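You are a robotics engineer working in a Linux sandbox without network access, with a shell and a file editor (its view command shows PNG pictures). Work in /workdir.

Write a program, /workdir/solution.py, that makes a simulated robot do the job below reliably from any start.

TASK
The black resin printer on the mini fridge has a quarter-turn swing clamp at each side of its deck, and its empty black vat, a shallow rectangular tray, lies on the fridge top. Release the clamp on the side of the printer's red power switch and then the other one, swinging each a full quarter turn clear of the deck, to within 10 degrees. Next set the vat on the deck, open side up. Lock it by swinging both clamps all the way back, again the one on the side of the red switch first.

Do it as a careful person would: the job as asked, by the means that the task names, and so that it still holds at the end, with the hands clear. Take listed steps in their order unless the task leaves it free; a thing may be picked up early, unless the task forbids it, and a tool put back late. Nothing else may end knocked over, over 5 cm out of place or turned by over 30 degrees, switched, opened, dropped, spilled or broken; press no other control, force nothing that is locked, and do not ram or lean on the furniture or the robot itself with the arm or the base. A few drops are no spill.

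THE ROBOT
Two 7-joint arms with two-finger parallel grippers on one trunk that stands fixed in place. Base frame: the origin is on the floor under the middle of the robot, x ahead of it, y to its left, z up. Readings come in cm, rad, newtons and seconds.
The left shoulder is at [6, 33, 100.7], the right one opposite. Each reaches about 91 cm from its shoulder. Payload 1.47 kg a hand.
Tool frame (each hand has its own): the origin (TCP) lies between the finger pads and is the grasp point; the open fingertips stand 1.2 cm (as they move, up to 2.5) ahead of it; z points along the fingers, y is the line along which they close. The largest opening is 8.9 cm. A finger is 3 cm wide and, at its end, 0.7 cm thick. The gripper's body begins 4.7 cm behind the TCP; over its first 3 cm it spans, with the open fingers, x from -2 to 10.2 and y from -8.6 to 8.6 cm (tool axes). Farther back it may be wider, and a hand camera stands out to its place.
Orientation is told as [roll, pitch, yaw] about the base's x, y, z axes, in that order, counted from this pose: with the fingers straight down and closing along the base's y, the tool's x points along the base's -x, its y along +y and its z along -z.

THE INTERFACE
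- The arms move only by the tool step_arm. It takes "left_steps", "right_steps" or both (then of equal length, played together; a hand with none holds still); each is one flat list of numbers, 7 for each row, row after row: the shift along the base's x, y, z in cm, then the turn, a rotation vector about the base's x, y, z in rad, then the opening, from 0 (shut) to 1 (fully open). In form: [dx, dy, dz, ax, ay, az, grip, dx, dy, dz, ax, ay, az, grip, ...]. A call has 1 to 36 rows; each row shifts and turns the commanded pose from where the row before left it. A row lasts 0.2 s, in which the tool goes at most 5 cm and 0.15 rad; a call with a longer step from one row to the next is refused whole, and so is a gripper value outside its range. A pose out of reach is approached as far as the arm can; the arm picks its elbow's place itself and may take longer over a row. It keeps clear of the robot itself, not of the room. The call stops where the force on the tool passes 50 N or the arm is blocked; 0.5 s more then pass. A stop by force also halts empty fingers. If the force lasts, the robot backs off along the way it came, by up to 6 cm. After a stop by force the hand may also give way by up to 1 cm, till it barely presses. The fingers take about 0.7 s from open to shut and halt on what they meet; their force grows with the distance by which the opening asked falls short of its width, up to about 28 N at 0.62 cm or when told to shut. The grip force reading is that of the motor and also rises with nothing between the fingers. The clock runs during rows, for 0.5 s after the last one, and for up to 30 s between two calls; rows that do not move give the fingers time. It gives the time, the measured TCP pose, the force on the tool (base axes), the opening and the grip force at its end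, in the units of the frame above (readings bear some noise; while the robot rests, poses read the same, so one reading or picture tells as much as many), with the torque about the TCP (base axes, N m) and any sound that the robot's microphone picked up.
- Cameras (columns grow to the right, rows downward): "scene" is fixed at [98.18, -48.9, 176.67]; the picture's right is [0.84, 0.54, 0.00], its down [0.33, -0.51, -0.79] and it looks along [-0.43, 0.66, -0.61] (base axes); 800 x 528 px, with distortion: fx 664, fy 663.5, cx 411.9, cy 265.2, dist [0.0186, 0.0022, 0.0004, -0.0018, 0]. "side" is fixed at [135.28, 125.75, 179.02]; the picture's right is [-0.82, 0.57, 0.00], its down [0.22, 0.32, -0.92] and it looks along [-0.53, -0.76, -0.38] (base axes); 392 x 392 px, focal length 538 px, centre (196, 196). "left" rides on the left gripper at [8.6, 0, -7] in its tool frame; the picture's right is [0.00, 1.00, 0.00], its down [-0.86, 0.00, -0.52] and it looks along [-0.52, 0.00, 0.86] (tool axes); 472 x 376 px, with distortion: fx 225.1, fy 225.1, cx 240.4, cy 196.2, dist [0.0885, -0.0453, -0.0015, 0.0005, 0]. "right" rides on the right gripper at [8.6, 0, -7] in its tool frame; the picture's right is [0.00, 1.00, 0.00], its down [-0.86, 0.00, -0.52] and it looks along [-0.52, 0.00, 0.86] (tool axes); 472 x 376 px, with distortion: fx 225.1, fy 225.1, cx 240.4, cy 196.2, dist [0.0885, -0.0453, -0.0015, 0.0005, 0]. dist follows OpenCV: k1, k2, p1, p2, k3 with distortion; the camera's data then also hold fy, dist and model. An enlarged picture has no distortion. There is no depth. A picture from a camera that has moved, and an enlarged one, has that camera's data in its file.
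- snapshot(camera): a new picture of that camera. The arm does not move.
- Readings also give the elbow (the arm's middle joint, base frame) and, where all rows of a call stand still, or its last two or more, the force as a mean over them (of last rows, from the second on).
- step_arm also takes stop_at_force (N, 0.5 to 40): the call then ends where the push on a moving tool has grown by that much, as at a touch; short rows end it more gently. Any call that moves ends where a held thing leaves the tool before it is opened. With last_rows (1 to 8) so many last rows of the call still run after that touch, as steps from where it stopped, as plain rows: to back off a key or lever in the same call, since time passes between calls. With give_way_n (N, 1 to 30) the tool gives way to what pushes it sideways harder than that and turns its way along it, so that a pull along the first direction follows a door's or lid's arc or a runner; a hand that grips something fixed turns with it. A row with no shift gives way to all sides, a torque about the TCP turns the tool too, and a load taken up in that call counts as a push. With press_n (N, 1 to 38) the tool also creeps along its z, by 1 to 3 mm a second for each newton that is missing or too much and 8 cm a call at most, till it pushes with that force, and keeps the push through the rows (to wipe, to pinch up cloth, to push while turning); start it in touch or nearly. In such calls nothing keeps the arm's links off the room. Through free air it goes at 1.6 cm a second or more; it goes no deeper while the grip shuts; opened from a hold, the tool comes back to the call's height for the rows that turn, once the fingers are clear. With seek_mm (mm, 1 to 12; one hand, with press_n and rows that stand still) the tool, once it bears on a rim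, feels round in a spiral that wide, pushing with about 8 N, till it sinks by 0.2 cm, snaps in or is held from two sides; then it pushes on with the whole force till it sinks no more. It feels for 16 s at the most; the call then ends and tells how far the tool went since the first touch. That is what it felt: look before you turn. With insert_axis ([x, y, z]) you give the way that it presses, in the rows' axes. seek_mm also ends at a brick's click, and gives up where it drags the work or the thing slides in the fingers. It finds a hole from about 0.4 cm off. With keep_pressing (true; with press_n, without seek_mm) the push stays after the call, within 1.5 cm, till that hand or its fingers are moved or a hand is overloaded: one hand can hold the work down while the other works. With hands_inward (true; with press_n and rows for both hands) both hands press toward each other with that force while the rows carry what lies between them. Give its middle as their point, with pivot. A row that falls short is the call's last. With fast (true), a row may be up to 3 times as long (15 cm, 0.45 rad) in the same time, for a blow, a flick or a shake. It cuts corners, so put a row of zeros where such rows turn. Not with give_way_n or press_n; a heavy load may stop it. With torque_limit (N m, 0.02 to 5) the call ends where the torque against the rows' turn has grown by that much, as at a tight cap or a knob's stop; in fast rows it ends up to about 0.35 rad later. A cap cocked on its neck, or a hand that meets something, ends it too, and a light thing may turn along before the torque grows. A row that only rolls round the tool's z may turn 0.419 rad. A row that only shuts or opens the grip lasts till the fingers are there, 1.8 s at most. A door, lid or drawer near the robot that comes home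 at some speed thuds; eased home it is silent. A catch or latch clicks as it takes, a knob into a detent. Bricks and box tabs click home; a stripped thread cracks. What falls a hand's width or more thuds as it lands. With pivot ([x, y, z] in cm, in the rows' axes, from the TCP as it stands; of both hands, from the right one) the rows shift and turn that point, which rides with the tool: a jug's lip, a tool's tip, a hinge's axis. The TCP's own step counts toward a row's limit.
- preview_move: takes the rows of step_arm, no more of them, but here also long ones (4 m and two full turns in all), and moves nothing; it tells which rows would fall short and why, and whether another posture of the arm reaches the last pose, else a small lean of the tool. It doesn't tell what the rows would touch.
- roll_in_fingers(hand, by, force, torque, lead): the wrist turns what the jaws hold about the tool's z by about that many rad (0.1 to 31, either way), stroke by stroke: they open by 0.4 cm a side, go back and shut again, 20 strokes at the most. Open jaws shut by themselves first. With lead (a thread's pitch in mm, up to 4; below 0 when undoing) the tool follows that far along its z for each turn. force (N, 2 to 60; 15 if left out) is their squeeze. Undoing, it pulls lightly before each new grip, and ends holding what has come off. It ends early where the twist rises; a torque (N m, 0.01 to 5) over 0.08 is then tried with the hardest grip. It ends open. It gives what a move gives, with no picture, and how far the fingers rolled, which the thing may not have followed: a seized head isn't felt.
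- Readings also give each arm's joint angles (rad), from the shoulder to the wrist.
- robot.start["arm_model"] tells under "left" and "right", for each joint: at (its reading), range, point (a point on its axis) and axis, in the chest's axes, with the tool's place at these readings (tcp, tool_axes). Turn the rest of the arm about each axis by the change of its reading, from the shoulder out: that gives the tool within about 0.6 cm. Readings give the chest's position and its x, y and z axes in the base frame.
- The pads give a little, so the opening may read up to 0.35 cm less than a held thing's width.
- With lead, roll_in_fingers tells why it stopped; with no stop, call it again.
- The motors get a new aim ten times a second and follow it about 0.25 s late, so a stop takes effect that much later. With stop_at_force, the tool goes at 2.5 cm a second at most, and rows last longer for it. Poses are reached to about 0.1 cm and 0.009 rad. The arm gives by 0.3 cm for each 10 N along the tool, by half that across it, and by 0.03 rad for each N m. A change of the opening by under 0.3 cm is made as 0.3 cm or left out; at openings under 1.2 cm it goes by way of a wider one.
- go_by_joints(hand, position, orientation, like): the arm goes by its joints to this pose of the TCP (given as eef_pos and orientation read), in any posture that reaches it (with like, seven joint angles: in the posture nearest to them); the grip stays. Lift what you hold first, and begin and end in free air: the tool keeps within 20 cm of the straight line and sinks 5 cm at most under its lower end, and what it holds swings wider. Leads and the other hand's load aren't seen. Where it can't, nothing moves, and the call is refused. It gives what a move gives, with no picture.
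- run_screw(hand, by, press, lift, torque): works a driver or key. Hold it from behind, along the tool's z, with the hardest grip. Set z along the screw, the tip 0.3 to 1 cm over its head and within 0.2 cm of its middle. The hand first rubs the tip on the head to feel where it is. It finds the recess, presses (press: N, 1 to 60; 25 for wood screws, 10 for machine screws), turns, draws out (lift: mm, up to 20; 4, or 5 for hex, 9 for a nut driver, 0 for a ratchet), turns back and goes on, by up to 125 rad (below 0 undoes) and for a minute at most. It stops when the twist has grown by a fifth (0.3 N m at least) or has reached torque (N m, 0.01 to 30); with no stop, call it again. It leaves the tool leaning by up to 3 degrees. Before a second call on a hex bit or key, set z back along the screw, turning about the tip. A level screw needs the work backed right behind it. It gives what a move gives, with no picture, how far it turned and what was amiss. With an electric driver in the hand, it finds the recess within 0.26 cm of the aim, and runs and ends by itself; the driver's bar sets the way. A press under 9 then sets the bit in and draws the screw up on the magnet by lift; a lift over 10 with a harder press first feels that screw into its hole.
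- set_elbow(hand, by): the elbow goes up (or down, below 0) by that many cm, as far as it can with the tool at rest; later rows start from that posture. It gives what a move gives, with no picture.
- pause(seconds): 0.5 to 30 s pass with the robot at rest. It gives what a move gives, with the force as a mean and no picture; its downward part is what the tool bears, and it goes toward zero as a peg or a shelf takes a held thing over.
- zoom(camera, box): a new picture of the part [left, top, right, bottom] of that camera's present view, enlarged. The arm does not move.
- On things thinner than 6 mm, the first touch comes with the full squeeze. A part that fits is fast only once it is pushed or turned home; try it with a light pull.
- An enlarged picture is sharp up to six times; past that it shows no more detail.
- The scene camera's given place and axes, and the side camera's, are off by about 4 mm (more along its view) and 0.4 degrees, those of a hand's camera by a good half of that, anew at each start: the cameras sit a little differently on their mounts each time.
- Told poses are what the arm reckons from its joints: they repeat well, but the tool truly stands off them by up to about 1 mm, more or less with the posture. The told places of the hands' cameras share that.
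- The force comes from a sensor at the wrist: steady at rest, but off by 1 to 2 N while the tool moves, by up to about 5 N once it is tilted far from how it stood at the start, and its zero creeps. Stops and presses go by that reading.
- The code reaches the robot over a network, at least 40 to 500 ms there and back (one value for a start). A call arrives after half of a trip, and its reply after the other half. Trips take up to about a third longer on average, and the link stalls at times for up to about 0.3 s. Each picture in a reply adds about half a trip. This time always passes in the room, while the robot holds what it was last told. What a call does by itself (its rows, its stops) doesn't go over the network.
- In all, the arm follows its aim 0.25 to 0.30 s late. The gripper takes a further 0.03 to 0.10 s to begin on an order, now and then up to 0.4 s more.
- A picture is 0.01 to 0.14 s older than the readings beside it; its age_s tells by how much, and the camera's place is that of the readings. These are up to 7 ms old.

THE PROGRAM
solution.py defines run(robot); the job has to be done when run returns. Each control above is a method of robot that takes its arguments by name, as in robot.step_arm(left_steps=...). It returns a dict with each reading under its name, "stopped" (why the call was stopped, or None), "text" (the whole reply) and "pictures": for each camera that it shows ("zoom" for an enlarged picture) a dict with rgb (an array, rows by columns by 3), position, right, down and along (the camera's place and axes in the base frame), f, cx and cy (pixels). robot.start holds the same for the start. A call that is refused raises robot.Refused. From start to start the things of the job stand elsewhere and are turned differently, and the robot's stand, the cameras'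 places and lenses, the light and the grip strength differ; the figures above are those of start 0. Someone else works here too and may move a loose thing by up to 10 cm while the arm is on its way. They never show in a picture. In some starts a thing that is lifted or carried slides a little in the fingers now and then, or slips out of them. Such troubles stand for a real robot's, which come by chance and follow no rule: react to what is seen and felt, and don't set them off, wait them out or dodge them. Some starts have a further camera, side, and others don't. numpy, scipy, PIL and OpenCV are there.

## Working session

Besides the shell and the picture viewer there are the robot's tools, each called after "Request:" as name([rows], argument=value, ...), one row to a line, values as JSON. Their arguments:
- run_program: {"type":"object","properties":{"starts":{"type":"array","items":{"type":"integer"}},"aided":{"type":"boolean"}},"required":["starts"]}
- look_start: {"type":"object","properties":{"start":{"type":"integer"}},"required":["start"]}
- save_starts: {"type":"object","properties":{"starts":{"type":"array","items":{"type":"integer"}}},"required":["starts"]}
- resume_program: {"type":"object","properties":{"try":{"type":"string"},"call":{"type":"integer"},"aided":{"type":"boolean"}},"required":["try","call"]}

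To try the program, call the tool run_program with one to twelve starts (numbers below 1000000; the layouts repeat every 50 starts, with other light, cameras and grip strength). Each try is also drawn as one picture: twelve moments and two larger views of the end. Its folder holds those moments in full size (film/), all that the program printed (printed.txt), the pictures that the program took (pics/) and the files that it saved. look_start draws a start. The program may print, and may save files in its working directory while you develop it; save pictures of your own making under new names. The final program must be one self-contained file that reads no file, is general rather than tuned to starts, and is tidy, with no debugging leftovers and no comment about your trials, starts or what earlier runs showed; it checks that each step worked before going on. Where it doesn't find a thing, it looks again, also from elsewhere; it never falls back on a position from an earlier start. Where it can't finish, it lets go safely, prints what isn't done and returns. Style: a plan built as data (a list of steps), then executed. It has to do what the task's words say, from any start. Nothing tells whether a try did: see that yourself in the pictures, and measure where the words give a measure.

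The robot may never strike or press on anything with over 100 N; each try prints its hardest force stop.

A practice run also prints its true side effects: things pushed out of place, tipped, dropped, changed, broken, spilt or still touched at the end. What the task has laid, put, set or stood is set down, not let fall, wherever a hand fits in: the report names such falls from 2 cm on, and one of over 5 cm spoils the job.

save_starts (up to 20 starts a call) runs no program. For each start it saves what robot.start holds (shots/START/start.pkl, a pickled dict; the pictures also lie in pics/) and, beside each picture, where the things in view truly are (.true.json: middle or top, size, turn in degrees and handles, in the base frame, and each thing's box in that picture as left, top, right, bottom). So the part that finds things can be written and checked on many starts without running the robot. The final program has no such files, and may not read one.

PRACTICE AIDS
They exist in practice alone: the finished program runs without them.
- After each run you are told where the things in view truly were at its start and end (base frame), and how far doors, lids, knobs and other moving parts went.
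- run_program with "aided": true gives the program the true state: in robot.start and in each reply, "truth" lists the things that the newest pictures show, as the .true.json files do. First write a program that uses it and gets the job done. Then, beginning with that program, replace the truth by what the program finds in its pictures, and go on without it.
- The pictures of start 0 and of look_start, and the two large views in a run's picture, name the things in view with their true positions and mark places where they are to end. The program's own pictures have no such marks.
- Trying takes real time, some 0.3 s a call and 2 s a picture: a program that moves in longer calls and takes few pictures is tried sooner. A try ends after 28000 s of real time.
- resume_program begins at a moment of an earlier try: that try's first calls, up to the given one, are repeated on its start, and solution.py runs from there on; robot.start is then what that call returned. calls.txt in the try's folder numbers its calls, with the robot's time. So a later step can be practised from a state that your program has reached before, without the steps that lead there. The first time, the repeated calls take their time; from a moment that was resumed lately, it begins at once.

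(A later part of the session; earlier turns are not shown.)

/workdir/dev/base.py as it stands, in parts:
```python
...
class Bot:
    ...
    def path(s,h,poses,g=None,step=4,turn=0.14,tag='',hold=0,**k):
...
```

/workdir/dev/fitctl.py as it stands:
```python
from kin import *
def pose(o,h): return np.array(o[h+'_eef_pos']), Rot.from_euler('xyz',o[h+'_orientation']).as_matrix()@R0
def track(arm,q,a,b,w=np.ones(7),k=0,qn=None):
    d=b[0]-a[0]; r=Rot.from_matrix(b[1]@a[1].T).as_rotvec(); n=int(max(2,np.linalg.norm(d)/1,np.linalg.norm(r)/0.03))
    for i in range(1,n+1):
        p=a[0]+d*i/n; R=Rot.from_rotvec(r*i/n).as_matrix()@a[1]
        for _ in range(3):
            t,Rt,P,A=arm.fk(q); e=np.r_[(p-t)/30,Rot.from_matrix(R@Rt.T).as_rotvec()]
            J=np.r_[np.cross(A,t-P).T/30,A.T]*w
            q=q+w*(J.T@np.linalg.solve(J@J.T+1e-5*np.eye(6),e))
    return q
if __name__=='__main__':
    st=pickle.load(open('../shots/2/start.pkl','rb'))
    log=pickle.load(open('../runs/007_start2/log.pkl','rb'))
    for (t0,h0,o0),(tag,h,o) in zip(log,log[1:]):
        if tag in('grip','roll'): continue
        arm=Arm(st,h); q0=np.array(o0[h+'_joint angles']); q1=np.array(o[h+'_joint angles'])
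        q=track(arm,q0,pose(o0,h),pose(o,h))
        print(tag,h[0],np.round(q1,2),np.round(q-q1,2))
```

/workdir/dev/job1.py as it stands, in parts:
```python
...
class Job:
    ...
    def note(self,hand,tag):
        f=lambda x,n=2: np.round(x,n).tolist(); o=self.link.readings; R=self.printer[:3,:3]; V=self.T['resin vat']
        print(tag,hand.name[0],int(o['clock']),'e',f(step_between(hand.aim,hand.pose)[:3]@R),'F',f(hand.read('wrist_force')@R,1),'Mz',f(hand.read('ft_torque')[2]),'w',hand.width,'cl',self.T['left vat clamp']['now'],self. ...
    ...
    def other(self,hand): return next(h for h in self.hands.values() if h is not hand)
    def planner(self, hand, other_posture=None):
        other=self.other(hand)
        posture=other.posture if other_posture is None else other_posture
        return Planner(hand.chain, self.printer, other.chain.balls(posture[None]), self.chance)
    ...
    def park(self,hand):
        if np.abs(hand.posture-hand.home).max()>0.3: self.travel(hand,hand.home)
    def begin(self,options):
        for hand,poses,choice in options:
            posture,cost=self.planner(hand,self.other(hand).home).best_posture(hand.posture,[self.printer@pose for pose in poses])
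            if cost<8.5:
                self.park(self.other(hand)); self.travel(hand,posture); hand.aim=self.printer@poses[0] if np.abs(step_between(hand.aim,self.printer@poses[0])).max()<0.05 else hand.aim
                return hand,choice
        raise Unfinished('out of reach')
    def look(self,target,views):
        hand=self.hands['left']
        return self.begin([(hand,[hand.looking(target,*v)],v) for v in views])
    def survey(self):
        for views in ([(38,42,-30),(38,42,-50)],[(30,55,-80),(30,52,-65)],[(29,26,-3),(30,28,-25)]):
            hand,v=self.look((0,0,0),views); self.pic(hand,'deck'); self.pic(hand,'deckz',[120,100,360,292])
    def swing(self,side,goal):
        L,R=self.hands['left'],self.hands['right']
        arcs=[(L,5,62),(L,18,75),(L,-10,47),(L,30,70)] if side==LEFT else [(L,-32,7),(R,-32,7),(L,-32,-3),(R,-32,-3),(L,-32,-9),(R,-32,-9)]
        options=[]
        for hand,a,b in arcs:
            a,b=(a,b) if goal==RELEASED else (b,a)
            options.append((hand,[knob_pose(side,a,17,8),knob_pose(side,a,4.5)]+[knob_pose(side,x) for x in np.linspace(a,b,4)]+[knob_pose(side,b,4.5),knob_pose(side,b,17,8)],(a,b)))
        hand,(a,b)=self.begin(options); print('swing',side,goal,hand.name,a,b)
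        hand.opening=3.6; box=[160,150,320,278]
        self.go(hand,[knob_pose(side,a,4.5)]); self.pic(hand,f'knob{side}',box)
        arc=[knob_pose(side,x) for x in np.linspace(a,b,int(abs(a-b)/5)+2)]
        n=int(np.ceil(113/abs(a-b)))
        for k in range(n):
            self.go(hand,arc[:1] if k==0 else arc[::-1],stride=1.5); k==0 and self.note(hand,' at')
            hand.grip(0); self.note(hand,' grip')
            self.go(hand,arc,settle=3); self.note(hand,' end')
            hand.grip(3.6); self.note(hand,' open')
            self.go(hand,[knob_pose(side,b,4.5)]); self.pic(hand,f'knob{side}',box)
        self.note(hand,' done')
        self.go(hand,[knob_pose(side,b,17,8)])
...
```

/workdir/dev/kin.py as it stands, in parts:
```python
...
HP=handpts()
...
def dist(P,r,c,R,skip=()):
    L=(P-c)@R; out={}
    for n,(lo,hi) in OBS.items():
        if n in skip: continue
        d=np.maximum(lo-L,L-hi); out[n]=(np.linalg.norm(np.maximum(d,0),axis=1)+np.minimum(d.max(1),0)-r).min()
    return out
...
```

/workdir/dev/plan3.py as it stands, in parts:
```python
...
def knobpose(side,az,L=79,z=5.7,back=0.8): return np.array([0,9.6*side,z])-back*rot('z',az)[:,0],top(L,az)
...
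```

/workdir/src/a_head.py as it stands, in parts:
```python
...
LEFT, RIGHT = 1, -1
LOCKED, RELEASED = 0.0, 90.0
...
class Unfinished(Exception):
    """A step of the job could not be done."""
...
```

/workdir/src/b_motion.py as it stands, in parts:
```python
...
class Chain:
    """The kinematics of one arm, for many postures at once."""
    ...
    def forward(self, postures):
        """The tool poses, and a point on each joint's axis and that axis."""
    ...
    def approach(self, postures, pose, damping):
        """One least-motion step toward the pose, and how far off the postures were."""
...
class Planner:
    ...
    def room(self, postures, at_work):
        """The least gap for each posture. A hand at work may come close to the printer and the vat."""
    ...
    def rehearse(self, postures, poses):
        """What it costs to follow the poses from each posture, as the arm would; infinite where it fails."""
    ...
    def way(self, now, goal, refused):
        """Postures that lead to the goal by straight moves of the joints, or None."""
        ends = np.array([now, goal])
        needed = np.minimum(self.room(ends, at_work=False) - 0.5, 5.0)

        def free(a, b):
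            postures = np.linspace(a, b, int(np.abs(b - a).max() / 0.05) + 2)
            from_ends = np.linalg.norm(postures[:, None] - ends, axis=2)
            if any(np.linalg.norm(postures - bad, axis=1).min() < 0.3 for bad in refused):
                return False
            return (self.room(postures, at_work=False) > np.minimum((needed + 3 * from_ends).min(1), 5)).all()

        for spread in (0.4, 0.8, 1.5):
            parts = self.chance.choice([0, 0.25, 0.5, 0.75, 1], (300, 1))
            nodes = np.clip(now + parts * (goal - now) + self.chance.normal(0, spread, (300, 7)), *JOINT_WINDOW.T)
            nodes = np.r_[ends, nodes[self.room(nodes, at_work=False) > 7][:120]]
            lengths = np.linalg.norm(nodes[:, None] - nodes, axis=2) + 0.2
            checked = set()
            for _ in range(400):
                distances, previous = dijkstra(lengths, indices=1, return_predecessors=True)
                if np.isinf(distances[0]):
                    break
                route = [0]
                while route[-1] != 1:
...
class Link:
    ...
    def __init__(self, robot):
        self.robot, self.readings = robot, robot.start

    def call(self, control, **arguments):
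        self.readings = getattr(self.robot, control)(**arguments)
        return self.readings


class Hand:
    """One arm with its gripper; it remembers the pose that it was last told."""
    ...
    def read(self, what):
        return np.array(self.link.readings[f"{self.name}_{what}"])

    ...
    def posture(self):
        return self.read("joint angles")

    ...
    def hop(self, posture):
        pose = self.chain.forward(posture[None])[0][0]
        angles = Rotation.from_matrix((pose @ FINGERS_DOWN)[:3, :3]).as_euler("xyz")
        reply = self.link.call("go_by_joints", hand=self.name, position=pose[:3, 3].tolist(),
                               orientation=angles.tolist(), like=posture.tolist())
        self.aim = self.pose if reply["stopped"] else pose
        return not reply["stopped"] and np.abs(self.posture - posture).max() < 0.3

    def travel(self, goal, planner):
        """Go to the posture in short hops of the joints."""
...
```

Request:
run_program(starts=[28,7], aided=true)

```text
start 28: the program crashed; ended at 9 s after 7 calls; force stops 0; side effects: none; picture: runs/009_start28/film.png
truly, at the start (base frame, cm): left vat clamp middle [78.3, 8.6, 110.8], turned to 0.0 degrees (shut 0.0, open 90.0); right vat clamp middle [78.9, -10.2, 110.8], turned to 0.0 degrees (shut 0.0, open 90.0); resin vat middle [59.1, -7.2, 91.5], turned 108.0 degrees; resin printer deck top [78.6, -0.8, 106.6], turned -88.0 degrees
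truly, at the end (base frame, cm): left vat clamp middle [78.3, 8.6, 110.8], turned to 0.0 degrees (shut 0.0, open 90.0); right vat clamp middle [78.9, -10.2, 110.8], turned to 0.0 degrees (shut 0.0, open 90.0); resin vat middle [59.1, -7.2, 91.5], turned 108.0 degrees; resin printer deck top [78.6, -0.8, 106.6], turned -88.0 degrees; resin printer plate knob middle [78.8, -0.8, 131.6], turned to 0.0 degrees (shut 0.0, open 120.0); resin printer build plate middle [80.4, -0.7, 127.1], slid to 0.09 (shut 0.0, open 17.6); resin printer print key middle [69.5, -6.1, 101.0], slid to -0.0 (shut 0.0, open 0.3); resin printer power switch middle [69.1, 4.9, 94.1], turned to -12.0 degrees (shut -12.0, open 12.0); resin printer home key middle [69.5, -6.1, 97.5], slid to -0.0 (shut 0.0, open 0.3); resin printer middle [80.8, -0.7, 111.2], turned -88.0 degrees; resin printer tank clean key middle [69.5, -6.1, 94.0], slid to -0.0 (shut 0.0, open 0.3)
truly, parts that move: left vat clamp turns from 0 (shut) to 90 (open) degrees: 0 at the start, 0 to 0 on the way, 0 at the end; right vat clamp turns from 0 (shut) to 90 (open) degrees: 0 at the start, 0 to 0 on the way, 0 at the end; resin printer plate knob turns from 0 (shut) to 120 (open) degrees: 0 at the start, 0 to 0 on the way, 0 at the end; resin printer build plate slides from 0 (shut) to 176 (open) mm: 0.9 at the start, 0.9 to 0.9 on the way, 0.9 at the end; resin printer power switch turns from -12 (shut) to 12 (open) degrees: -12 at the start, -12 to -12 on the way, -12 at the end; resin printer print key slides from 0 (shut) to 3 (open) mm: -0 at the start, -0 to -0 on the way, -0 at the end; resin printer home key slides from 0 (shut) to 3 (open) mm: -0 at the start, -0 to -0 on the way, -0 at the end; resin printer tank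 clean key slides from 0 (shut) to 3 (open) mm: -0 at the start, -0 to -0 on the way, -0 at the end
Traceback (most recent call last):
  File "solution.py", line 522, in run
    job.survey()
    ~~~~~~~~~~^^
  File "solution.py", line 473, in survey
    hand,v=self.look((0,0,0),views); self.pic(hand,'deck'); self.pic(hand,'deckz',[120,100,360,292])
                                     ~~~~~~~~^^^^^^^^^^^^^
  File "solution.py", line 438, in pic
    LOG.append(dict(tag=tag,hand=hand.name,pic=list(o['pictures'].values())[0],tool=hand.pose,width=hand.width,printer=self.printer,seen=[t['name'] for t in o.get('truth',[])],truth={k:v for k,v in self.T.items() if 'vat' in k or 'deck' in k}))
                                                                                    ^^^^^^^^^
  File "solution.py", line 326, in pose
    return shift(*self.read("eef_pos")) @ turn("xyz", np.degrees(self.read("orientation"))) @ FINGERS_DOWN
                  ~~~~~~~~~^^^^^^^^^^^
  File "solution.py", line 314, in read
    return np.array(self.link.readings[f"{self.name}_{what}"])
                    ~~~~~~~~~~~~~~~~~~^^^^^^^^^^^^^^^^^^^^^^^
KeyError: 'left_eef_pos'

start 7: the program crashed; ended at 11 s after 9 calls; force stops 0; side effects: none; picture: runs/009_start7/film.png
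truly, at the start (base frame, cm): left vat clamp middle [68.3, 1.4, 110.8], turned to 0.0 degrees (shut 0.0, open 90.0); right vat clamp middle [79.9, -13.4, 110.8], turned to 0.0 degrees (shut 0.0, open 90.0); resin vat middle [57.0, -11.9, 91.5], turned -48.0 degrees; resin printer deck top [74.1, -6.0, 106.6], turned -52.0 degrees
truly, at the end (base frame, cm): left vat clamp middle [68.3, 1.4, 110.8], turned to 0.0 degrees (shut 0.0, open 90.0); right vat clamp middle [79.9, -13.4, 110.8], turned to 0.0 degrees (shut 0.0, open 90.0); resin vat middle [57.0, -11.9, 91.5], turned -48.0 degrees; resin printer deck top [74.1, -6.0, 106.6], turned -52.0 degrees; resin printer plate knob middle [74.3, -5.9, 131.6], turned to 0.0 degrees (shut 0.0, open 120.0); resin printer build plate middle [75.5, -4.9, 127.1], slid to 0.09 (shut 0.0, open 17.6); resin printer print key middle [69.9, -15.7, 101.0], slid to -0.0 (shut 0.0, open 0.3); resin printer power switch middle [63.1, -7.1, 94.1], turned to -12.0 degrees (shut -12.0, open 12.0); resin printer home key middle [69.9, -15.7, 97.5], slid to -0.0 (shut 0.0, open 0.3); resin printer middle [75.8, -4.6, 111.2], turned -52.0 degrees; resin printer tank clean key middle [69.9, -15.7, 94.0], slid to -0.0 (shut 0.0, open 0.3)
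truly, parts that move: left vat clamp turns from 0 (shut) to 90 (open) degrees: 0 at the start, 0 to 0 on the way, 0 at the end; right vat clamp turns from 0 (shut) to 90 (open) degrees: 0 at the start, 0 to 0 on the way, 0 at the end; resin printer power switch turns from -12 (shut) to 12 (open) degrees: -12 at the start, -12 to -12 on the way, -12 at the end; resin printer build plate slides from 0 (shut) to 176 (open) mm: 0.9 at the start, 0.9 to 0.9 on the way, 0.9 at the end; resin printer plate knob turns from 0 (shut) to 120 (open) degrees: 0 at the start, 0 to 0 on the way, 0 at the end; resin printer print key slides from 0 (shut) to 3 (open) mm: -0 at the start, -0 to -0 on the way, -0 at the end; resin printer home key slides from 0 (shut) to 3 (open) mm: -0 at the start, -0 to -0 on the way, -0 at the end; resin printer tank clean key slides from 0 (shut) to 3 (open) mm: -0 at the start, -0 to -0 on the way, -0 at the end
Traceback (most recent call last):
  File "solution.py", line 522, in run
    job.survey()
    ~~~~~~~~~~^^
  File "solution.py", line 473, in survey
    hand,v=self.look((0,0,0),views); self.pic(hand,'deck'); self.pic(hand,'deckz',[120,100,360,292])
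                                     ~~~~~~~~^^^^^^^^^^^^^
  File "solution.py", line 438, in pic
    LOG.append(dict(tag=tag,hand=hand.name,pic=list(o['pictures'].values())[0],tool=hand.pose,width=hand.width,printer=self.printer,seen=[t['name'] for t in o.get('truth',[])],truth={k:v for k,v in self.T.items() if 'vat' in k or 'deck' in k}))
                                                                                    ^^^^^^^^^
  File "solution.py", line 326, in pose
    return shift(*self.read("eef_pos")) @ turn("xyz", np.degrees(self.read("orientation"))) @ FINGERS_DOWN
                  ~~~~~~~~~^^^^^^^^^^^
  File "solution.py", line 314, in read
    return np.array(self.link.readings[f"{self.name}_{what}"])
                    ~~~~~~~~~~~~~~~~~~^^^^^^^^^^^^^^^^^^^^^^^
KeyError: 'left_eef_pos'
```

```bash
cd /workdir; python3 - <<'E'
s=open('src/b_motion.py').read()
s=s.replace('''        self.robot, self.readings = robot, robot.start
''','''        self.robot, self.readings = robot, dict(robot.start)
''').replace('''        self.readings = getattr(self.robot, control)(**arguments)
        return self.readings
''','''        reply = getattr(self.robot, control)(**arguments)
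        self.readings.update(reply)
        return reply
''')
open('src/b_motion.py','w').write(s)
E
cat src/a_head.py src/b_motion.py src/c_view.py dev/job1.py > solution.py
```

```text
(no output)
```

Request:
run_program(starts=[28], aided=true)

```text
start 28: the program crashed; ended at 93 s after 62 calls; force stops 0; side effects: none; picture: runs/010_start28/film.png
truly, at the start (base frame, cm): left vat clamp middle [78.3, 8.6, 110.8], turned to 0.0 degrees (shut 0.0, open 90.0); right vat clamp middle [78.9, -10.2, 110.8], turned to 0.0 degrees (shut 0.0, open 90.0); resin vat middle [59.1, -7.2, 91.5], turned 108.0 degrees; resin printer deck top [78.6, -0.8, 106.6], turned -88.0 degrees
truly, at the end (base frame, cm): left vat clamp middle [78.1, 8.8, 110.8], turned to 90.0 degrees (shut 0.0, open 90.0); right vat clamp middle [78.9, -10.2, 110.8], turned to 0.0 degrees (shut 0.0, open 90.0); resin vat middle [59.1, -7.2, 91.5], turned 108.0 degrees; resin printer deck top [78.6, -0.8, 106.6], turned -88.0 degrees; resin printer print key middle [69.5, -6.1, 101.0], slid to -0.0 (shut 0.0, open 0.3); resin printer home key middle [69.5, -6.1, 97.5], slid to -0.0 (shut 0.0, open 0.3); resin printer build plate middle [80.4, -0.7, 127.1], slid to 0.11 (shut 0.0, open 17.6); resin printer tank clean key middle [69.5, -6.1, 94.0], slid to -0.0 (shut 0.0, open 0.3); resin printer power switch middle [69.1, 4.9, 94.1], turned to -12.0 degrees (shut -12.0, open 12.0); resin printer middle [80.8, -0.7, 111.2], turned -88.0 degrees; resin printer plate knob middle [78.8, -0.8, 131.6], turned to 0.0 degrees (shut 0.0, open 120.0); tree figure middle [71.1, -39.0, 118.6], turned -72.0 degrees; resin printer cord middle [91.9, 14.1, 91.8]; spider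 figure middle [60.1, -41.4, 116.2], turned -89.0 degrees; wolf figure middle [71.9, -33.0, 140.7], turned -118.0 degrees; spider figure middle [71.1, -39.0, 93.8], turned -80.0 degrees
truly, parts that move: left vat clamp turns from 0 (shut) to 90 (open) degrees: 0 at the start, 0 to 90 on the way, 90 at the end; right vat clamp turns from 0 (shut) to 90 (open) degrees: 0 at the start, 0 to 0 on the way, 0 at the end; resin printer plate knob turns from 0 (shut) to 120 (open) degrees: 0 at the start, 0 to 0 on the way, 0 at the end; resin printer build plate slides from 0 (shut) to 176 (open) mm: 0.9 at the start, 0.9 to 1.1 on the way, 1.1 at the end; resin printer power switch turns from -12 (shut) to 12 (open) degrees: -12 at the start, -12 to -12 on the way, -12 at the end; resin printer print key slides from 0 (shut) to 3 (open) mm: -0 at the start, -0 to -0 on the way, -0 at the end; resin printer home key slides from 0 (shut) to 3 (open) mm: -0 at the start, -0 to -0 on the way, -0 at the end; resin printer tank clean key slides from 0 (shut) to 3 (open) mm: -0 at the start, -0 to -0 on the way, -0 at the end
swing 1 90.0 left 5 62
 at l 48 e [-0.04, 0.03, 0.03] F [-0.2, -0.3, 0.1] Mz -0.08 w 3.56 cl 0.0 0.0 
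 grip l 50 e [-0.03, 0.03, 0.02] F [-0.5, 0.5, 0.1] Mz -0.1 w 1.37 cl 0.0 0.0 
 end l 54 e [-0.03, 0.09, 0.09] F [-1.7, 1.8, 1.6] Mz -0.07 w 1.37 cl 0.0 0.0 
 open l 55 e [-0.02, 0.05, -0.02] F [0.1, -0.3, -0.1] Mz -0.07 w 3.64 cl 0.0 0.0 
 grip l 63 e [-0.02, 0.04, 0.02] F [-0.7, -0.2, 0.2] Mz -0.04 w 1.31 cl 55.6 0.0 
 end l 67 e [0.01, 0.02, 0.09] F [1.9, -1.4, 2.5] Mz -0.06 w 1.37 cl 55.6 0.0 
 open l 68 e [0.01, 0.02, -0.04] F [0.2, -0.1, -0.2] Mz -0.1 w 3.6 cl 55.6 0.0 
 done l 70 e [-0.0, 0.01, -0.01] F [-0.0, -0.4, -0.1] Mz -0.05 w 3.6 cl 90.0 0.0 
Traceback (most recent call last):
  File "solution.py", line 524, in run
    job.swing(LEFT,RELEASED); job.swing(RIGHT,RELEASED); job.set_vat(); job.swing(LEFT,LOCKED); job.swing(RIGHT,LOCKED)
                              ~~~~~~~~~^^^^^^^^^^^^^^^^
  File "solution.py", line 482, in swing
    hand,(a,b)=self.begin(options); print('swing',side,goal,hand.name,a,b)
               ~~~~~~~~~~^^^^^^^^^
  File "solution.py", line 466, in begin
    self.park(self.other(hand)); self.travel(hand,posture); hand.aim=self.printer@poses[0] if np.abs(step_between(hand.aim,self.printer@poses[0])).max()<0.05 else hand.aim
                                 ~~~~~~~~~~~^^^^^^^^^^^^^^
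  File "solution.py", line 459, in travel
    if not hand.travel(posture,planner): raise Unfinished('no way')
                                         ^^^^^^^^^^^^^^^^^^^^^^^^^^
<run_path>.Unfinished: no way
```

```bash
cd /workdir; cat runs/010_start28/calls.txt | tr '\n' ';'; ls runs/010_start28
```

```text
1 1.7 s go_by_joints;2 3.1 s go_by_joints;3 4.7 s go_by_joints;4 6.1 s go_by_joints;5 7.6 s go_by_joints;6 8.9 s go_by_joints;7 9.1 s snapshot;8 9.4 s zoom;9 11.2 s go_by_joints;10 12.6 s go_by_joints;11 13.9 s go_by_joints;12 15.3 s go_by_joints;13 16.7 s go_by_joints;14 16.8 s snapshot;15 17.1 s zoom;16 18.8 s go_by_joints;17 20.2 s go_by_joints;18 21.7 s go_by_joints;19 23.2 s go_by_joints;20 24.6 s go_by_joints;21 26.1 s go_by_joints;22 27.5 s go_by_joints;23 29.1 s go_by_joints;24 29.3 s snapshot;25 29.5 s zoom;26 32.5 s go_by_joints;27 33.9 s go_by_joints;28 36.1 s go_by_joints;29 37.6 s go_by_joints;30 39.1 s go_by_joints;31 40.6 s go_by_joints;32 41.9 s go_by_joints;33 43.4 s go_by_joints;34 44.7 s go_by_joints;35 46.9 s step_arm;36 47.1 s zoom;37 48.9 s step_arm;38 50.4 s step_arm;39 54.3 s step_arm;40 55.8 s step_arm;41 57.4 s step_arm;42 57.6 s zoom;43 61.8 s step_arm;44 63.5 s step_arm;45 67.4 s step_arm;46 68.9 s step_arm;47 70.5 s step_arm;48 70.6 s zoom;49 72.8 s step_arm;50 75.5 s go_by_joints;51 76.7 s go_by_joints;52 78.9 s go_by_joints;53 80.4 s go_by_joints;54 81.8 s go_by_joints;55 83.2 s go_by_joints;56 84.7 s go_by_joints;57 86.1 s go_by_joints;58 87.4 s go_by_joints;59 88.7 s go_by_joints;60 90.0 s go_by_joints;61 91.3 s go_by_joints;62 92.6 s go_by_joints;calls.txt
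film
film.png
log.pkl
pics
printed.txt
solution.py
```

View /workdir/runs/010_start28/film.png

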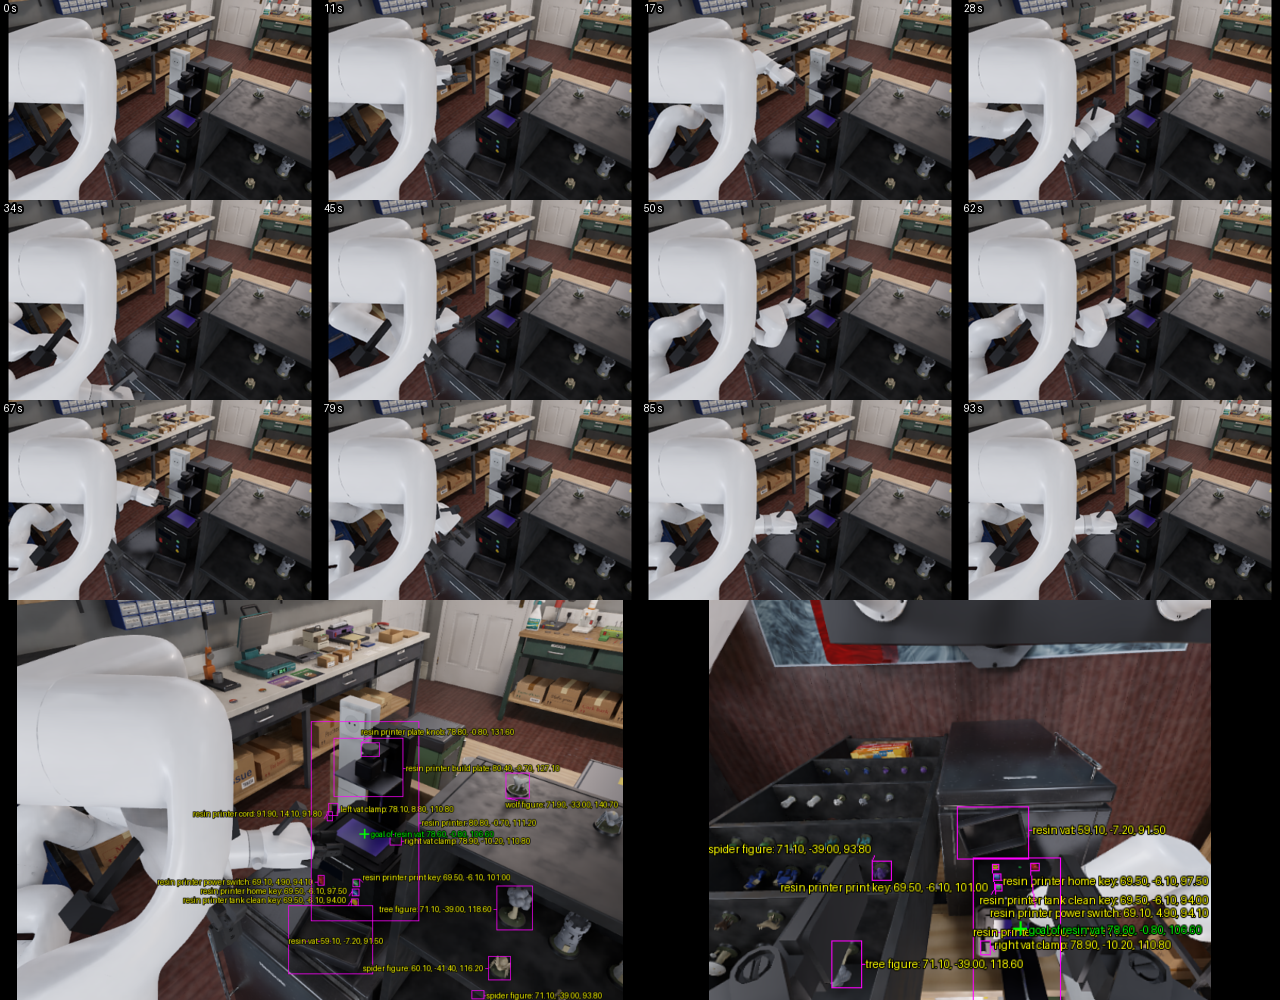

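```bash
cd /workdir; cat > dev/hopdbg.py <<'E'
_hop=Hand.hop
def hop(self,q):
    q0=self.posture; t=self.link.readings['clock']; ok=_hop(self,q); o=self.link.readings
    print('hop',np.round(q,2).tolist(),'off',np.round(self.posture-q,2).tolist(),'%.1f'%(o['clock']-t),o['stopped'] or '',ok); return ok
Hand.hop=hop
def run(robot):
    job=Job(robot)
    try:
        job.survey(); job.swing(LEFT,RELEASED); job.swing(RIGHT,RELEASED)
    except Unfinished: print(job.link.readings['text'])
Job.pic=lambda *a,**k:0
Job.note=lambda *a,**k:0
E
cat src/a_head.py src/b_motion.py src/c_view.py dev/job1.py dev/hopdbg.py > solution.py
```

```text
(no output)
```

Request:
run_program(starts=[28], aided=true)

```text
start 28: the program ran to its end; ended at 117 s after 63 calls; force stops 0; side effects: none; picture: runs/011_start28/film.png
truly, at the start (base frame, cm): left vat clamp middle [78.3, 8.6, 110.8], turned to 0.0 degrees (shut 0.0, open 90.0); right vat clamp middle [78.9, -10.2, 110.8], turned to 0.0 degrees (shut 0.0, open 90.0); resin vat middle [59.1, -7.2, 91.5], turned 108.0 degrees; resin printer deck top [78.6, -0.8, 106.6], turned -88.0 degrees
truly, at the end (base frame, cm): left vat clamp middle [78.1, 8.8, 110.8], turned to 90.0 degrees (shut 0.0, open 90.0); right vat clamp middle [78.7, -10.4, 110.8], turned to 90.0 degrees (shut 0.0, open 90.0); resin vat middle [59.1, -7.2, 91.5], turned 108.0 degrees; resin printer deck top [78.6, -0.8, 106.6], turned -88.0 degrees; resin printer print key middle [69.5, -6.1, 101.0], slid to -0.0 (shut 0.0, open 0.3); resin printer home key middle [69.5, -6.1, 97.5], slid to -0.0 (shut 0.0, open 0.3); resin printer tank clean key middle [69.5, -6.1, 94.0], slid to -0.0 (shut 0.0, open 0.3); resin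 printer build plate middle [80.4, -0.7, 127.0], slid to 0.14 (shut 0.0, open 17.6); resin printer plate knob middle [78.8, -0.8, 131.5], turned to 0.0 degrees (shut 0.0, open 120.0); resin printer middle [80.8, -0.7, 111.2], turned -88.0 degrees; tree figure middle [71.1, -39.0, 118.6], turned -72.0 degrees; resin printer power switch middle [69.1, 4.9, 94.1], turned to -12.0 degrees (shut -12.0, open 12.0); spider figure middle [60.1, -41.4, 116.2], turned -89.0 degrees; wolf figure middle [71.9, -33.0, 140.7], turned -118.0 degrees; spider figure middle [71.1, -39.0, 93.8], turned -80.0 degrees; golem figure middle [60.1, -41.4, 94.0], turned -88.0 degrees
truly, parts that move: left vat clamp turns from 0 (shut) to 90 (open) degrees: 0 at the start, 0 to 90 on the way, 90 at the end; right vat clamp turns from 0 (shut) to 90 (open) degrees: 0 at the start, 0 to 90 on the way, 90 at the end; resin printer plate knob turns from 0 (shut) to 120 (open) degrees: 0 at the start, 0 to 0 on the way, 0 at the end; resin printer build plate slides from 0 (shut) to 176 (open) mm: 0.9 at the start, 0.9 to 1.4 on the way, 1.4 at the end; resin printer power switch turns from -12 (shut) to 12 (open) degrees: -12 at the start, -12 to -12 on the way, -12 at the end; resin printer print key slides from 0 (shut) to 3 (open) mm: -0 at the start, -0 to -0 on the way, -0 at the end; resin printer home key slides from 0 (shut) to 3 (open) mm: -0 at the start, -0 to -0 on the way, -0 at the end; resin printer tank clean key slides from 0 (shut) to 3 (open) mm: -0 at the start, -0 to -0 on the way, -0 at the end
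91, -0.22, 1.18, -0.67] off [-0.01, -0.01, 0.03, 0.0, -0.04, 0.0, 0.02] 1.8  True
hop [2.49, -0.69, -1.69, 1.08, -0.49, 1.13, -0.21] off [0.0, -0.01, 0.01, -0.01, -0.01, 0.01, 0.0] 1.4  True
hop [2.37, -0.53, -1.59, 1.24, -0.77, 1.09, 0.25] off [0.01, 0.01, -0.02, -0.01, 0.01, -0.0, -0.0] 1.5  True
hop [2.26, -0.38, -1.49, 1.41, -1.05, 1.04, 0.71] off [-0.0, 0.02, -0.02, -0.0, 0.04, -0.02, -0.01] 1.4  True
hop [2.14, -0.23, -1.39, 1.58, -1.32, 1.0, 1.17] off [-0.06, 0.06, 0.01, 0.01, 0.07, -0.06, -0.02] 1.4  True
hop [2.02, -0.07, -1.3, 1.75, -1.6, 0.95, 1.63] off [-0.06, 0.02, 0.05, -0.0, 0.02, -0.01, 0.0] 1.4  True
hop [1.91, 0.08, -1.2, 1.92, -1.88, 0.9, 2.09] off [-0.08, -0.01, 0.09, 0.0, -0.01, 0.02, -0.0] 1.5  True
hop [1.79, 0.23, -1.1, 2.08, -2.15, 0.86, 2.55] off [-0.05, -0.02, 0.06, 0.0, -0.01, 0.02, -0.01] 1.4  True
hop [1.58, 0.08, -0.68, 2.09, -1.72, 0.62, 2.24] off [-0.04, -0.0, 0.04, -0.0, 0.0, 0.01, -0.0] 2.0  True
hop [1.42, -0.06, -0.32, 2.1, -1.28, 0.36, 1.94] off [-0.03, 0.0, 0.03, -0.0, -0.0, -0.0, 0.0] 1.6  True
hop [1.16, -0.02, -0.11, 2.1, -0.88, 0.15, 1.46] off [0.23, -0.0, -0.23, -0.0, -0.02, 0.0, 0.01] 1.4  True
hop [0.9, 0.03, 0.11, 2.1, -0.49, -0.06, 0.99] off [0.36, -0.0, -0.36, 0.01, 0.08, -0.0, -0.06] 1.5  False
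hop [0.91, 0.07, 0.06, 2.1, -0.04, -0.27, 0.46] off [0.23, 0.0, -0.29, -0.01, -0.22, 0.0, 0.22] 1.5  True
hop [0.55, 0.12, 0.36, 2.1, 0.33, -0.48, 0.0] off [0.02, -0.0, -0.02, 0.0, -0.01, 0.0, 0.01] 1.6  True
hop [0.2, 0.16, 0.66, 2.09, 0.71, -0.69, -0.46] off [0.02, -0.01, -0.02, 0.01, -0.02, 0.0, 0.02] 1.6  True
hop [-0.15, 0.21, 0.97, 2.09, 1.08, -0.9, -0.92] off [0.04, -0.01, -0.05, 0.0, 0.0, 0.02, 0.01] 1.4  True
swing 1 90.0 left 5 62
hop [-1.26, 1.2, 1.81, 1.93, -0.51, 0.45, -0.82] off [-0.0, -0.01, -0.0, 0.0, 0.01, -0.01, -0.0] 1.8  True
hop [-1.29, 1.22, 1.92, 2.01, -0.95, 0.45, -0.51] off [-0.09, -0.19, -0.04, 0.05, 0.38, -0.14, -0.23] 1.1  False
hop [-1.22, 0.99, 1.95, 2.11, -0.94, 0.54, -0.46] off [-0.0, -0.01, -0.0, -0.0, 0.02, -0.01, -0.02] 2.1  True
hop [-1.06, 0.95, 2.02, 2.16, -1.31, 0.77, -0.17] off [-0.01, -0.02, 0.0, 0.0, 0.01, -0.02, -0.0] 1.4  True
hop [-0.94, 1.07, 1.96, 2.09, -1.68, 0.79, 0.29] off [-0.02, -0.04, -0.01, -0.0, 0.03, -0.04, -0.0] 1.4  True
hop [-0.82, 1.19, 1.9, 2.02, -2.05, 0.82, 0.75] off [-0.06, -0.21, -0.08, -0.02, 0.09, -0.18, 0.09] 2.4  True
hop [-0.7, 1.32, 1.83, 1.96, -2.42, 0.85, 1.2] off [-0.05, -0.25, -0.11, -0.03, 0.05, -0.17, 0.2] 1.5  True
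swing -1 90.0 left -32 7
```

```bash
cd /workdir; cat > dev/hopan.py <<'E'
import re,pickle,sys
exec(''.join(open('/workdir/src/'+f).read() for f in('a_head.py','b_motion.py','c_view.py')))
np.set_printoptions(suppress=True,precision=2,linewidth=200)
st=pickle.load(open('shots/28/start.pkl','rb')); ch=Chain(st,'left'); q=ch.zero
for l in open('runs/011_start28/printed.txt'):
    m=re.match(r'hop (\[.*?\]) off (\[.*?\]) (\S+)',l)
    if not m: q=None; continue
    like=np.array(eval(m[1])); got=like+eval(m[2])
    if q is not None:
        T=ch.forward(like[None])[0][0]; a=q[None]
        for _ in range(30): a,_=ch.approach(a,T,1e-3)
        print('cur-like max %.2f norm %.2f'%(np.abs(a[0]-like).max(),np.linalg.norm(a[0]-like)),' got-cur %.2f got-like %.2f'%(np.abs(got-a[0]).max(),np.abs(got-like).max()),m[3])
    q=got
E
python3 dev/hopan.py
```

```text
cur-like max 0.12 norm 0.22  got-cur 0.15 got-like 0.03 1.6
cur-like max 0.08 norm 0.12  got-cur 0.10 got-like 0.02 1.4
cur-like max 0.08 norm 0.11  got-cur 0.07 got-like 0.01 1.5
cur-like max 0.10 norm 0.13  got-cur 0.06 got-like 0.04 1.5
cur-like max 0.12 norm 0.16  got-cur 0.03 got-like 0.13 1.5
cur-like max 0.22 norm 0.42  got-cur 0.12 got-like 0.11 1.3
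cur-like max 0.16 norm 0.22  got-cur 0.25 got-like 0.09 1.8
cur-like max 0.03 norm 0.04  got-cur 0.04 got-like 0.01 1.3
cur-like max 0.06 norm 0.07  got-cur 0.04 got-like 0.02 1.4
cur-like max 0.05 norm 0.06  got-cur 0.02 got-like 0.03 1.3
cur-like max 0.14 norm 0.20  got-cur 0.10 got-like 0.04 1.6
cur-like max 0.22 norm 0.32  got-cur 0.26 got-like 0.04 1.8
cur-like max 0.17 norm 0.26  got-cur 0.18 got-like 0.01 1.4
cur-like max 0.19 norm 0.29  got-cur 0.18 got-like 0.02 1.5
cur-like max 0.20 norm 0.31  got-cur 0.16 got-like 0.04 1.4
cur-like max 0.17 norm 0.28  got-cur 0.11 got-like 0.07 1.4
cur-like max 0.15 norm 0.20  got-cur 0.09 got-like 0.06 1.4
cur-like max 0.04 norm 0.05  got-cur 0.13 got-like 0.09 1.5
cur-like max 0.00 norm 0.00  got-cur 0.06 got-like 0.06 1.4
cur-like max 0.32 norm 0.45  got-cur 0.36 got-like 0.04 2.0
cur-like max 0.25 norm 0.35  got-cur 0.28 got-like 0.03 1.6
cur-like max 0.23 norm 0.33  got-cur 0.01 got-like 0.23 1.4
cur-like max 0.41 norm 0.59  got-cur 0.05 got-like 0.36 1.5
cur-like max 0.59 norm 0.93  got-cur 0.30 got-like 0.29 1.5
cur-like max 0.88 norm 1.24  got-cur 0.86 got-like 0.02 1.6
cur-like max 0.49 norm 0.68  got-cur 0.47 got-like 0.02 1.6
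cur-like max 0.45 norm 0.62  got-cur 0.40 got-like 0.05 1.4
cur-like max 0.37 norm 0.51  got-cur 0.01 got-like 0.38 1.1
cur-like max 0.34 norm 0.49  got-cur 0.32 got-like 0.02 2.1
cur-like max 0.28 norm 0.51  got-cur 0.27 got-like 0.02 1.4
cur-like max 0.25 norm 0.41  got-cur 0.21 got-like 0.04 1.4
cur-like max 0.17 norm 0.26  got-cur 0.04 got-like 0.21 2.4
cur-like max 0.22 norm 0.34  got-cur 0.03 got-like 0.25 1.5
```

```bash
cd /workdir; python3 - <<'E'
import pickle
for r in('007_start2','005_start2','006_start2'):
    try: L=pickle.load(open(f'runs/{r}/log.pkl','rb'))
    except Exception as e: print(r,e); continue
    print(r,[(o['clock'],t['now']) for tag,h,o in L for t in o.get('truth',[]) if 'build plate' in t['name']][::3])
E
ls runs/010_start28/pics | head -30; cat > dev/dbg.py <<'E'
import sys; sys.path.insert(0,'/workdir/dev')
from plan3 import *
for az in(-34,-32,-30,-25):
  for back,z in((0.8,5.7),(2.5,5.7),(4.5,5.7),(8,6.3),(12,7)):
    p,R=knobpose(-1,az,back=back,z=z); d=dist(p+HP@R.T,0,np.zeros(3),np.eye(3),('lk','rk')); print(az,back,{k:round(v,1) for k,v in d.items() if v<3},end=' | ')
  print()
E
python3 dev/dbg.py
```

```text
007_start2 [(8.1, 0.09), (14.5, 0.09), (23.9, 0.1), (30.7, 0.11), (40.4, 0.11), (46.1, 0.11), (52.6, 0.12), (59.1, 0.13), (65.4, 0.13), (70.7, 0.14), (77.4, 0.14), (83.8, 0.14), (89.8, 0.14)]
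005_start2 [(8.4, 0.09), (14.0, 0.09), (20.7, 0.1), (27.7, 0.1), (33.7, 0.11)]
006_start2 [(8.1, 0.09), (14.6, 0.09), (18.9, 0.1), (23.2, 0.11), (30.3, 0.12), (34.6, 0.12), (38.9, 0.14), (43.8, 0.15), (49.5, 0.15), (55.5, 0.15), (59.8, 0.15), (63.1, 0.15), (67.4, 0.15), (70.8, 0.15), (74.3, 0.15)]
000_left.json
000_left.png
000_right.json
000_right.png
000_scene.json
000_scene.png
000_side.json
000_side.png
008_left.json
008_left.png
009_zoom.json
009_zoom.png
017_left.json
017_left.png
018_zoom.json
018_zoom.png
029_left.json
029_left.png
030_zoom.json
030_zoom.png
044_zoom.json
044_zoom.png
052_zoom.json
052_zoom.png
060_zoom.json
060_zoom.png
-34 0.8 {'body': np.float64(1.5), 'plate': np.float64(1.3), 'vat': np.float64(1.5)} | -34 2.5 {'body': np.float64(1.5), 'plate': np.float64(2.0), 'vat': np.float64(1.8)} | -34 4.5 {'body': np.float64(1.8), 'vat': np.float64(2.0)} | -34 8 {'vat': np.float64(2.9)} | -34 12 {} | 
-32 0.8 {'body': np.float64(1.5), 'plate': np.float64(1.5), 'vat': np.float64(1.7)} | -32 2.5 {'body': np.float64(1.5), 'plate': np.float64(2.1), 'vat': np.float64(1.8)} | -32 4.5 {'body': np.float64(2.0), 'vat': np.float64(2.0)} | -32 8 {} | -32 12 {} | 
-30 0.8 {'body': np.float64(1.5), 'plate': np.float64(1.7), 'vat': np.float64(1.8)} | -30 2.5 {'body': np.float64(1.5), 'plate': np.float64(2.2), 'vat': np.float64(1.8)} | -30 4.5 {'body': np.float64(2.2), 'vat': np.float64(2.0)} | -30 8 {} | -30 12 {} | 
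-25 0.8 {'body': np.float64(1.5), 'plate': np.float64(1.7), 'vat': np.float64(1.8)} | -25 2.5 {'body': np.float64(1.6), 'plate': np.float64(2.5), 'vat': np.float64(1.8)} | -25 4.5 {'body': np.float64(2.8), 'vat': np.float64(2.0)} | -25 8 {} | -25 12 {} | 
```

```bash
cd /workdir; python3 - <<'E'
s=open('src/b_motion.py').read()
s=s.replace("np.abs(self.posture - posture).max() < 0.3","np.abs(self.posture - posture).max() < 0.6")
s=s.replace("needed = np.minimum(self.room(ends, at_work=False) - 0.5, 5.0)","needed = self.room(ends, at_work=False) - 0.5").replace("np.minimum((needed + 3 * from_ends).min(1), 5)","np.minimum((needed + 3 * from_ends).min(1), 6)").replace("at_work=False) > 7][:120]","at_work=False) > 8][:120]")
open('src/b_motion.py','w').write(s)
s=open('dev/job1.py').read()
a=s.index("            if cost<8.5:"); b=s.index("        raise Unfinished('out of reach')")
s=s[:a]+'''            if cost<8.5:
                self.park(self.other(hand)); self.travel(hand,posture)
                c2=self.planner(hand).rehearse(hand.posture[None],[self.printer@pose for pose in poses])[0]
                if np.abs(hand.posture-posture).max()>0.15: print('   off %.2f cost %.1f %.1f'%(np.abs(hand.posture-posture).max(),cost,c2))
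                if c2<9: return hand,choice
'''+s[b:]
s=s.replace("self.note(hand,' grip')","0").replace("self.note(hand,' open')","0")
open('dev/job1.py','w').write(s)
E
cat src/a_head.py src/b_motion.py src/c_view.py dev/job1.py > solution.py; OMP_NUM_THREADS=1 python3 dev/fake.py 7 19 28
```

```text
FAILED no way
7 ['swing 1 90.0 left 5 62', 'swing -1 90.0 right -32 7', 'psi 4', 'swing 1 0.0 left 62 5'] 126 70 [0.23, 0.19, 0.25, 0.26, 0.28] 0.26 8s
19 ['swing 1 90.0 left 5 62', 'swing -1 90.0 left -32 7', 'psi 4', 'swing 1 0.0 left 62 5', 'swing -1 0.0 left 7 -32'] 154 81 [0.25, 0.31, 0.32, 0.47, 0.35, 0.25] 0.3 12s
28 ['swing 1 90.0 left 5 62', 'swing -1 90.0 left -32 7', 'psi 8', 'swing 1 0.0 left 62 5', 'swing -1 0.0 left 7 -32'] 137 64 [0.17, 0.18, 0.41, 0.41, 0.14, 0.19] 0.18 8s
```

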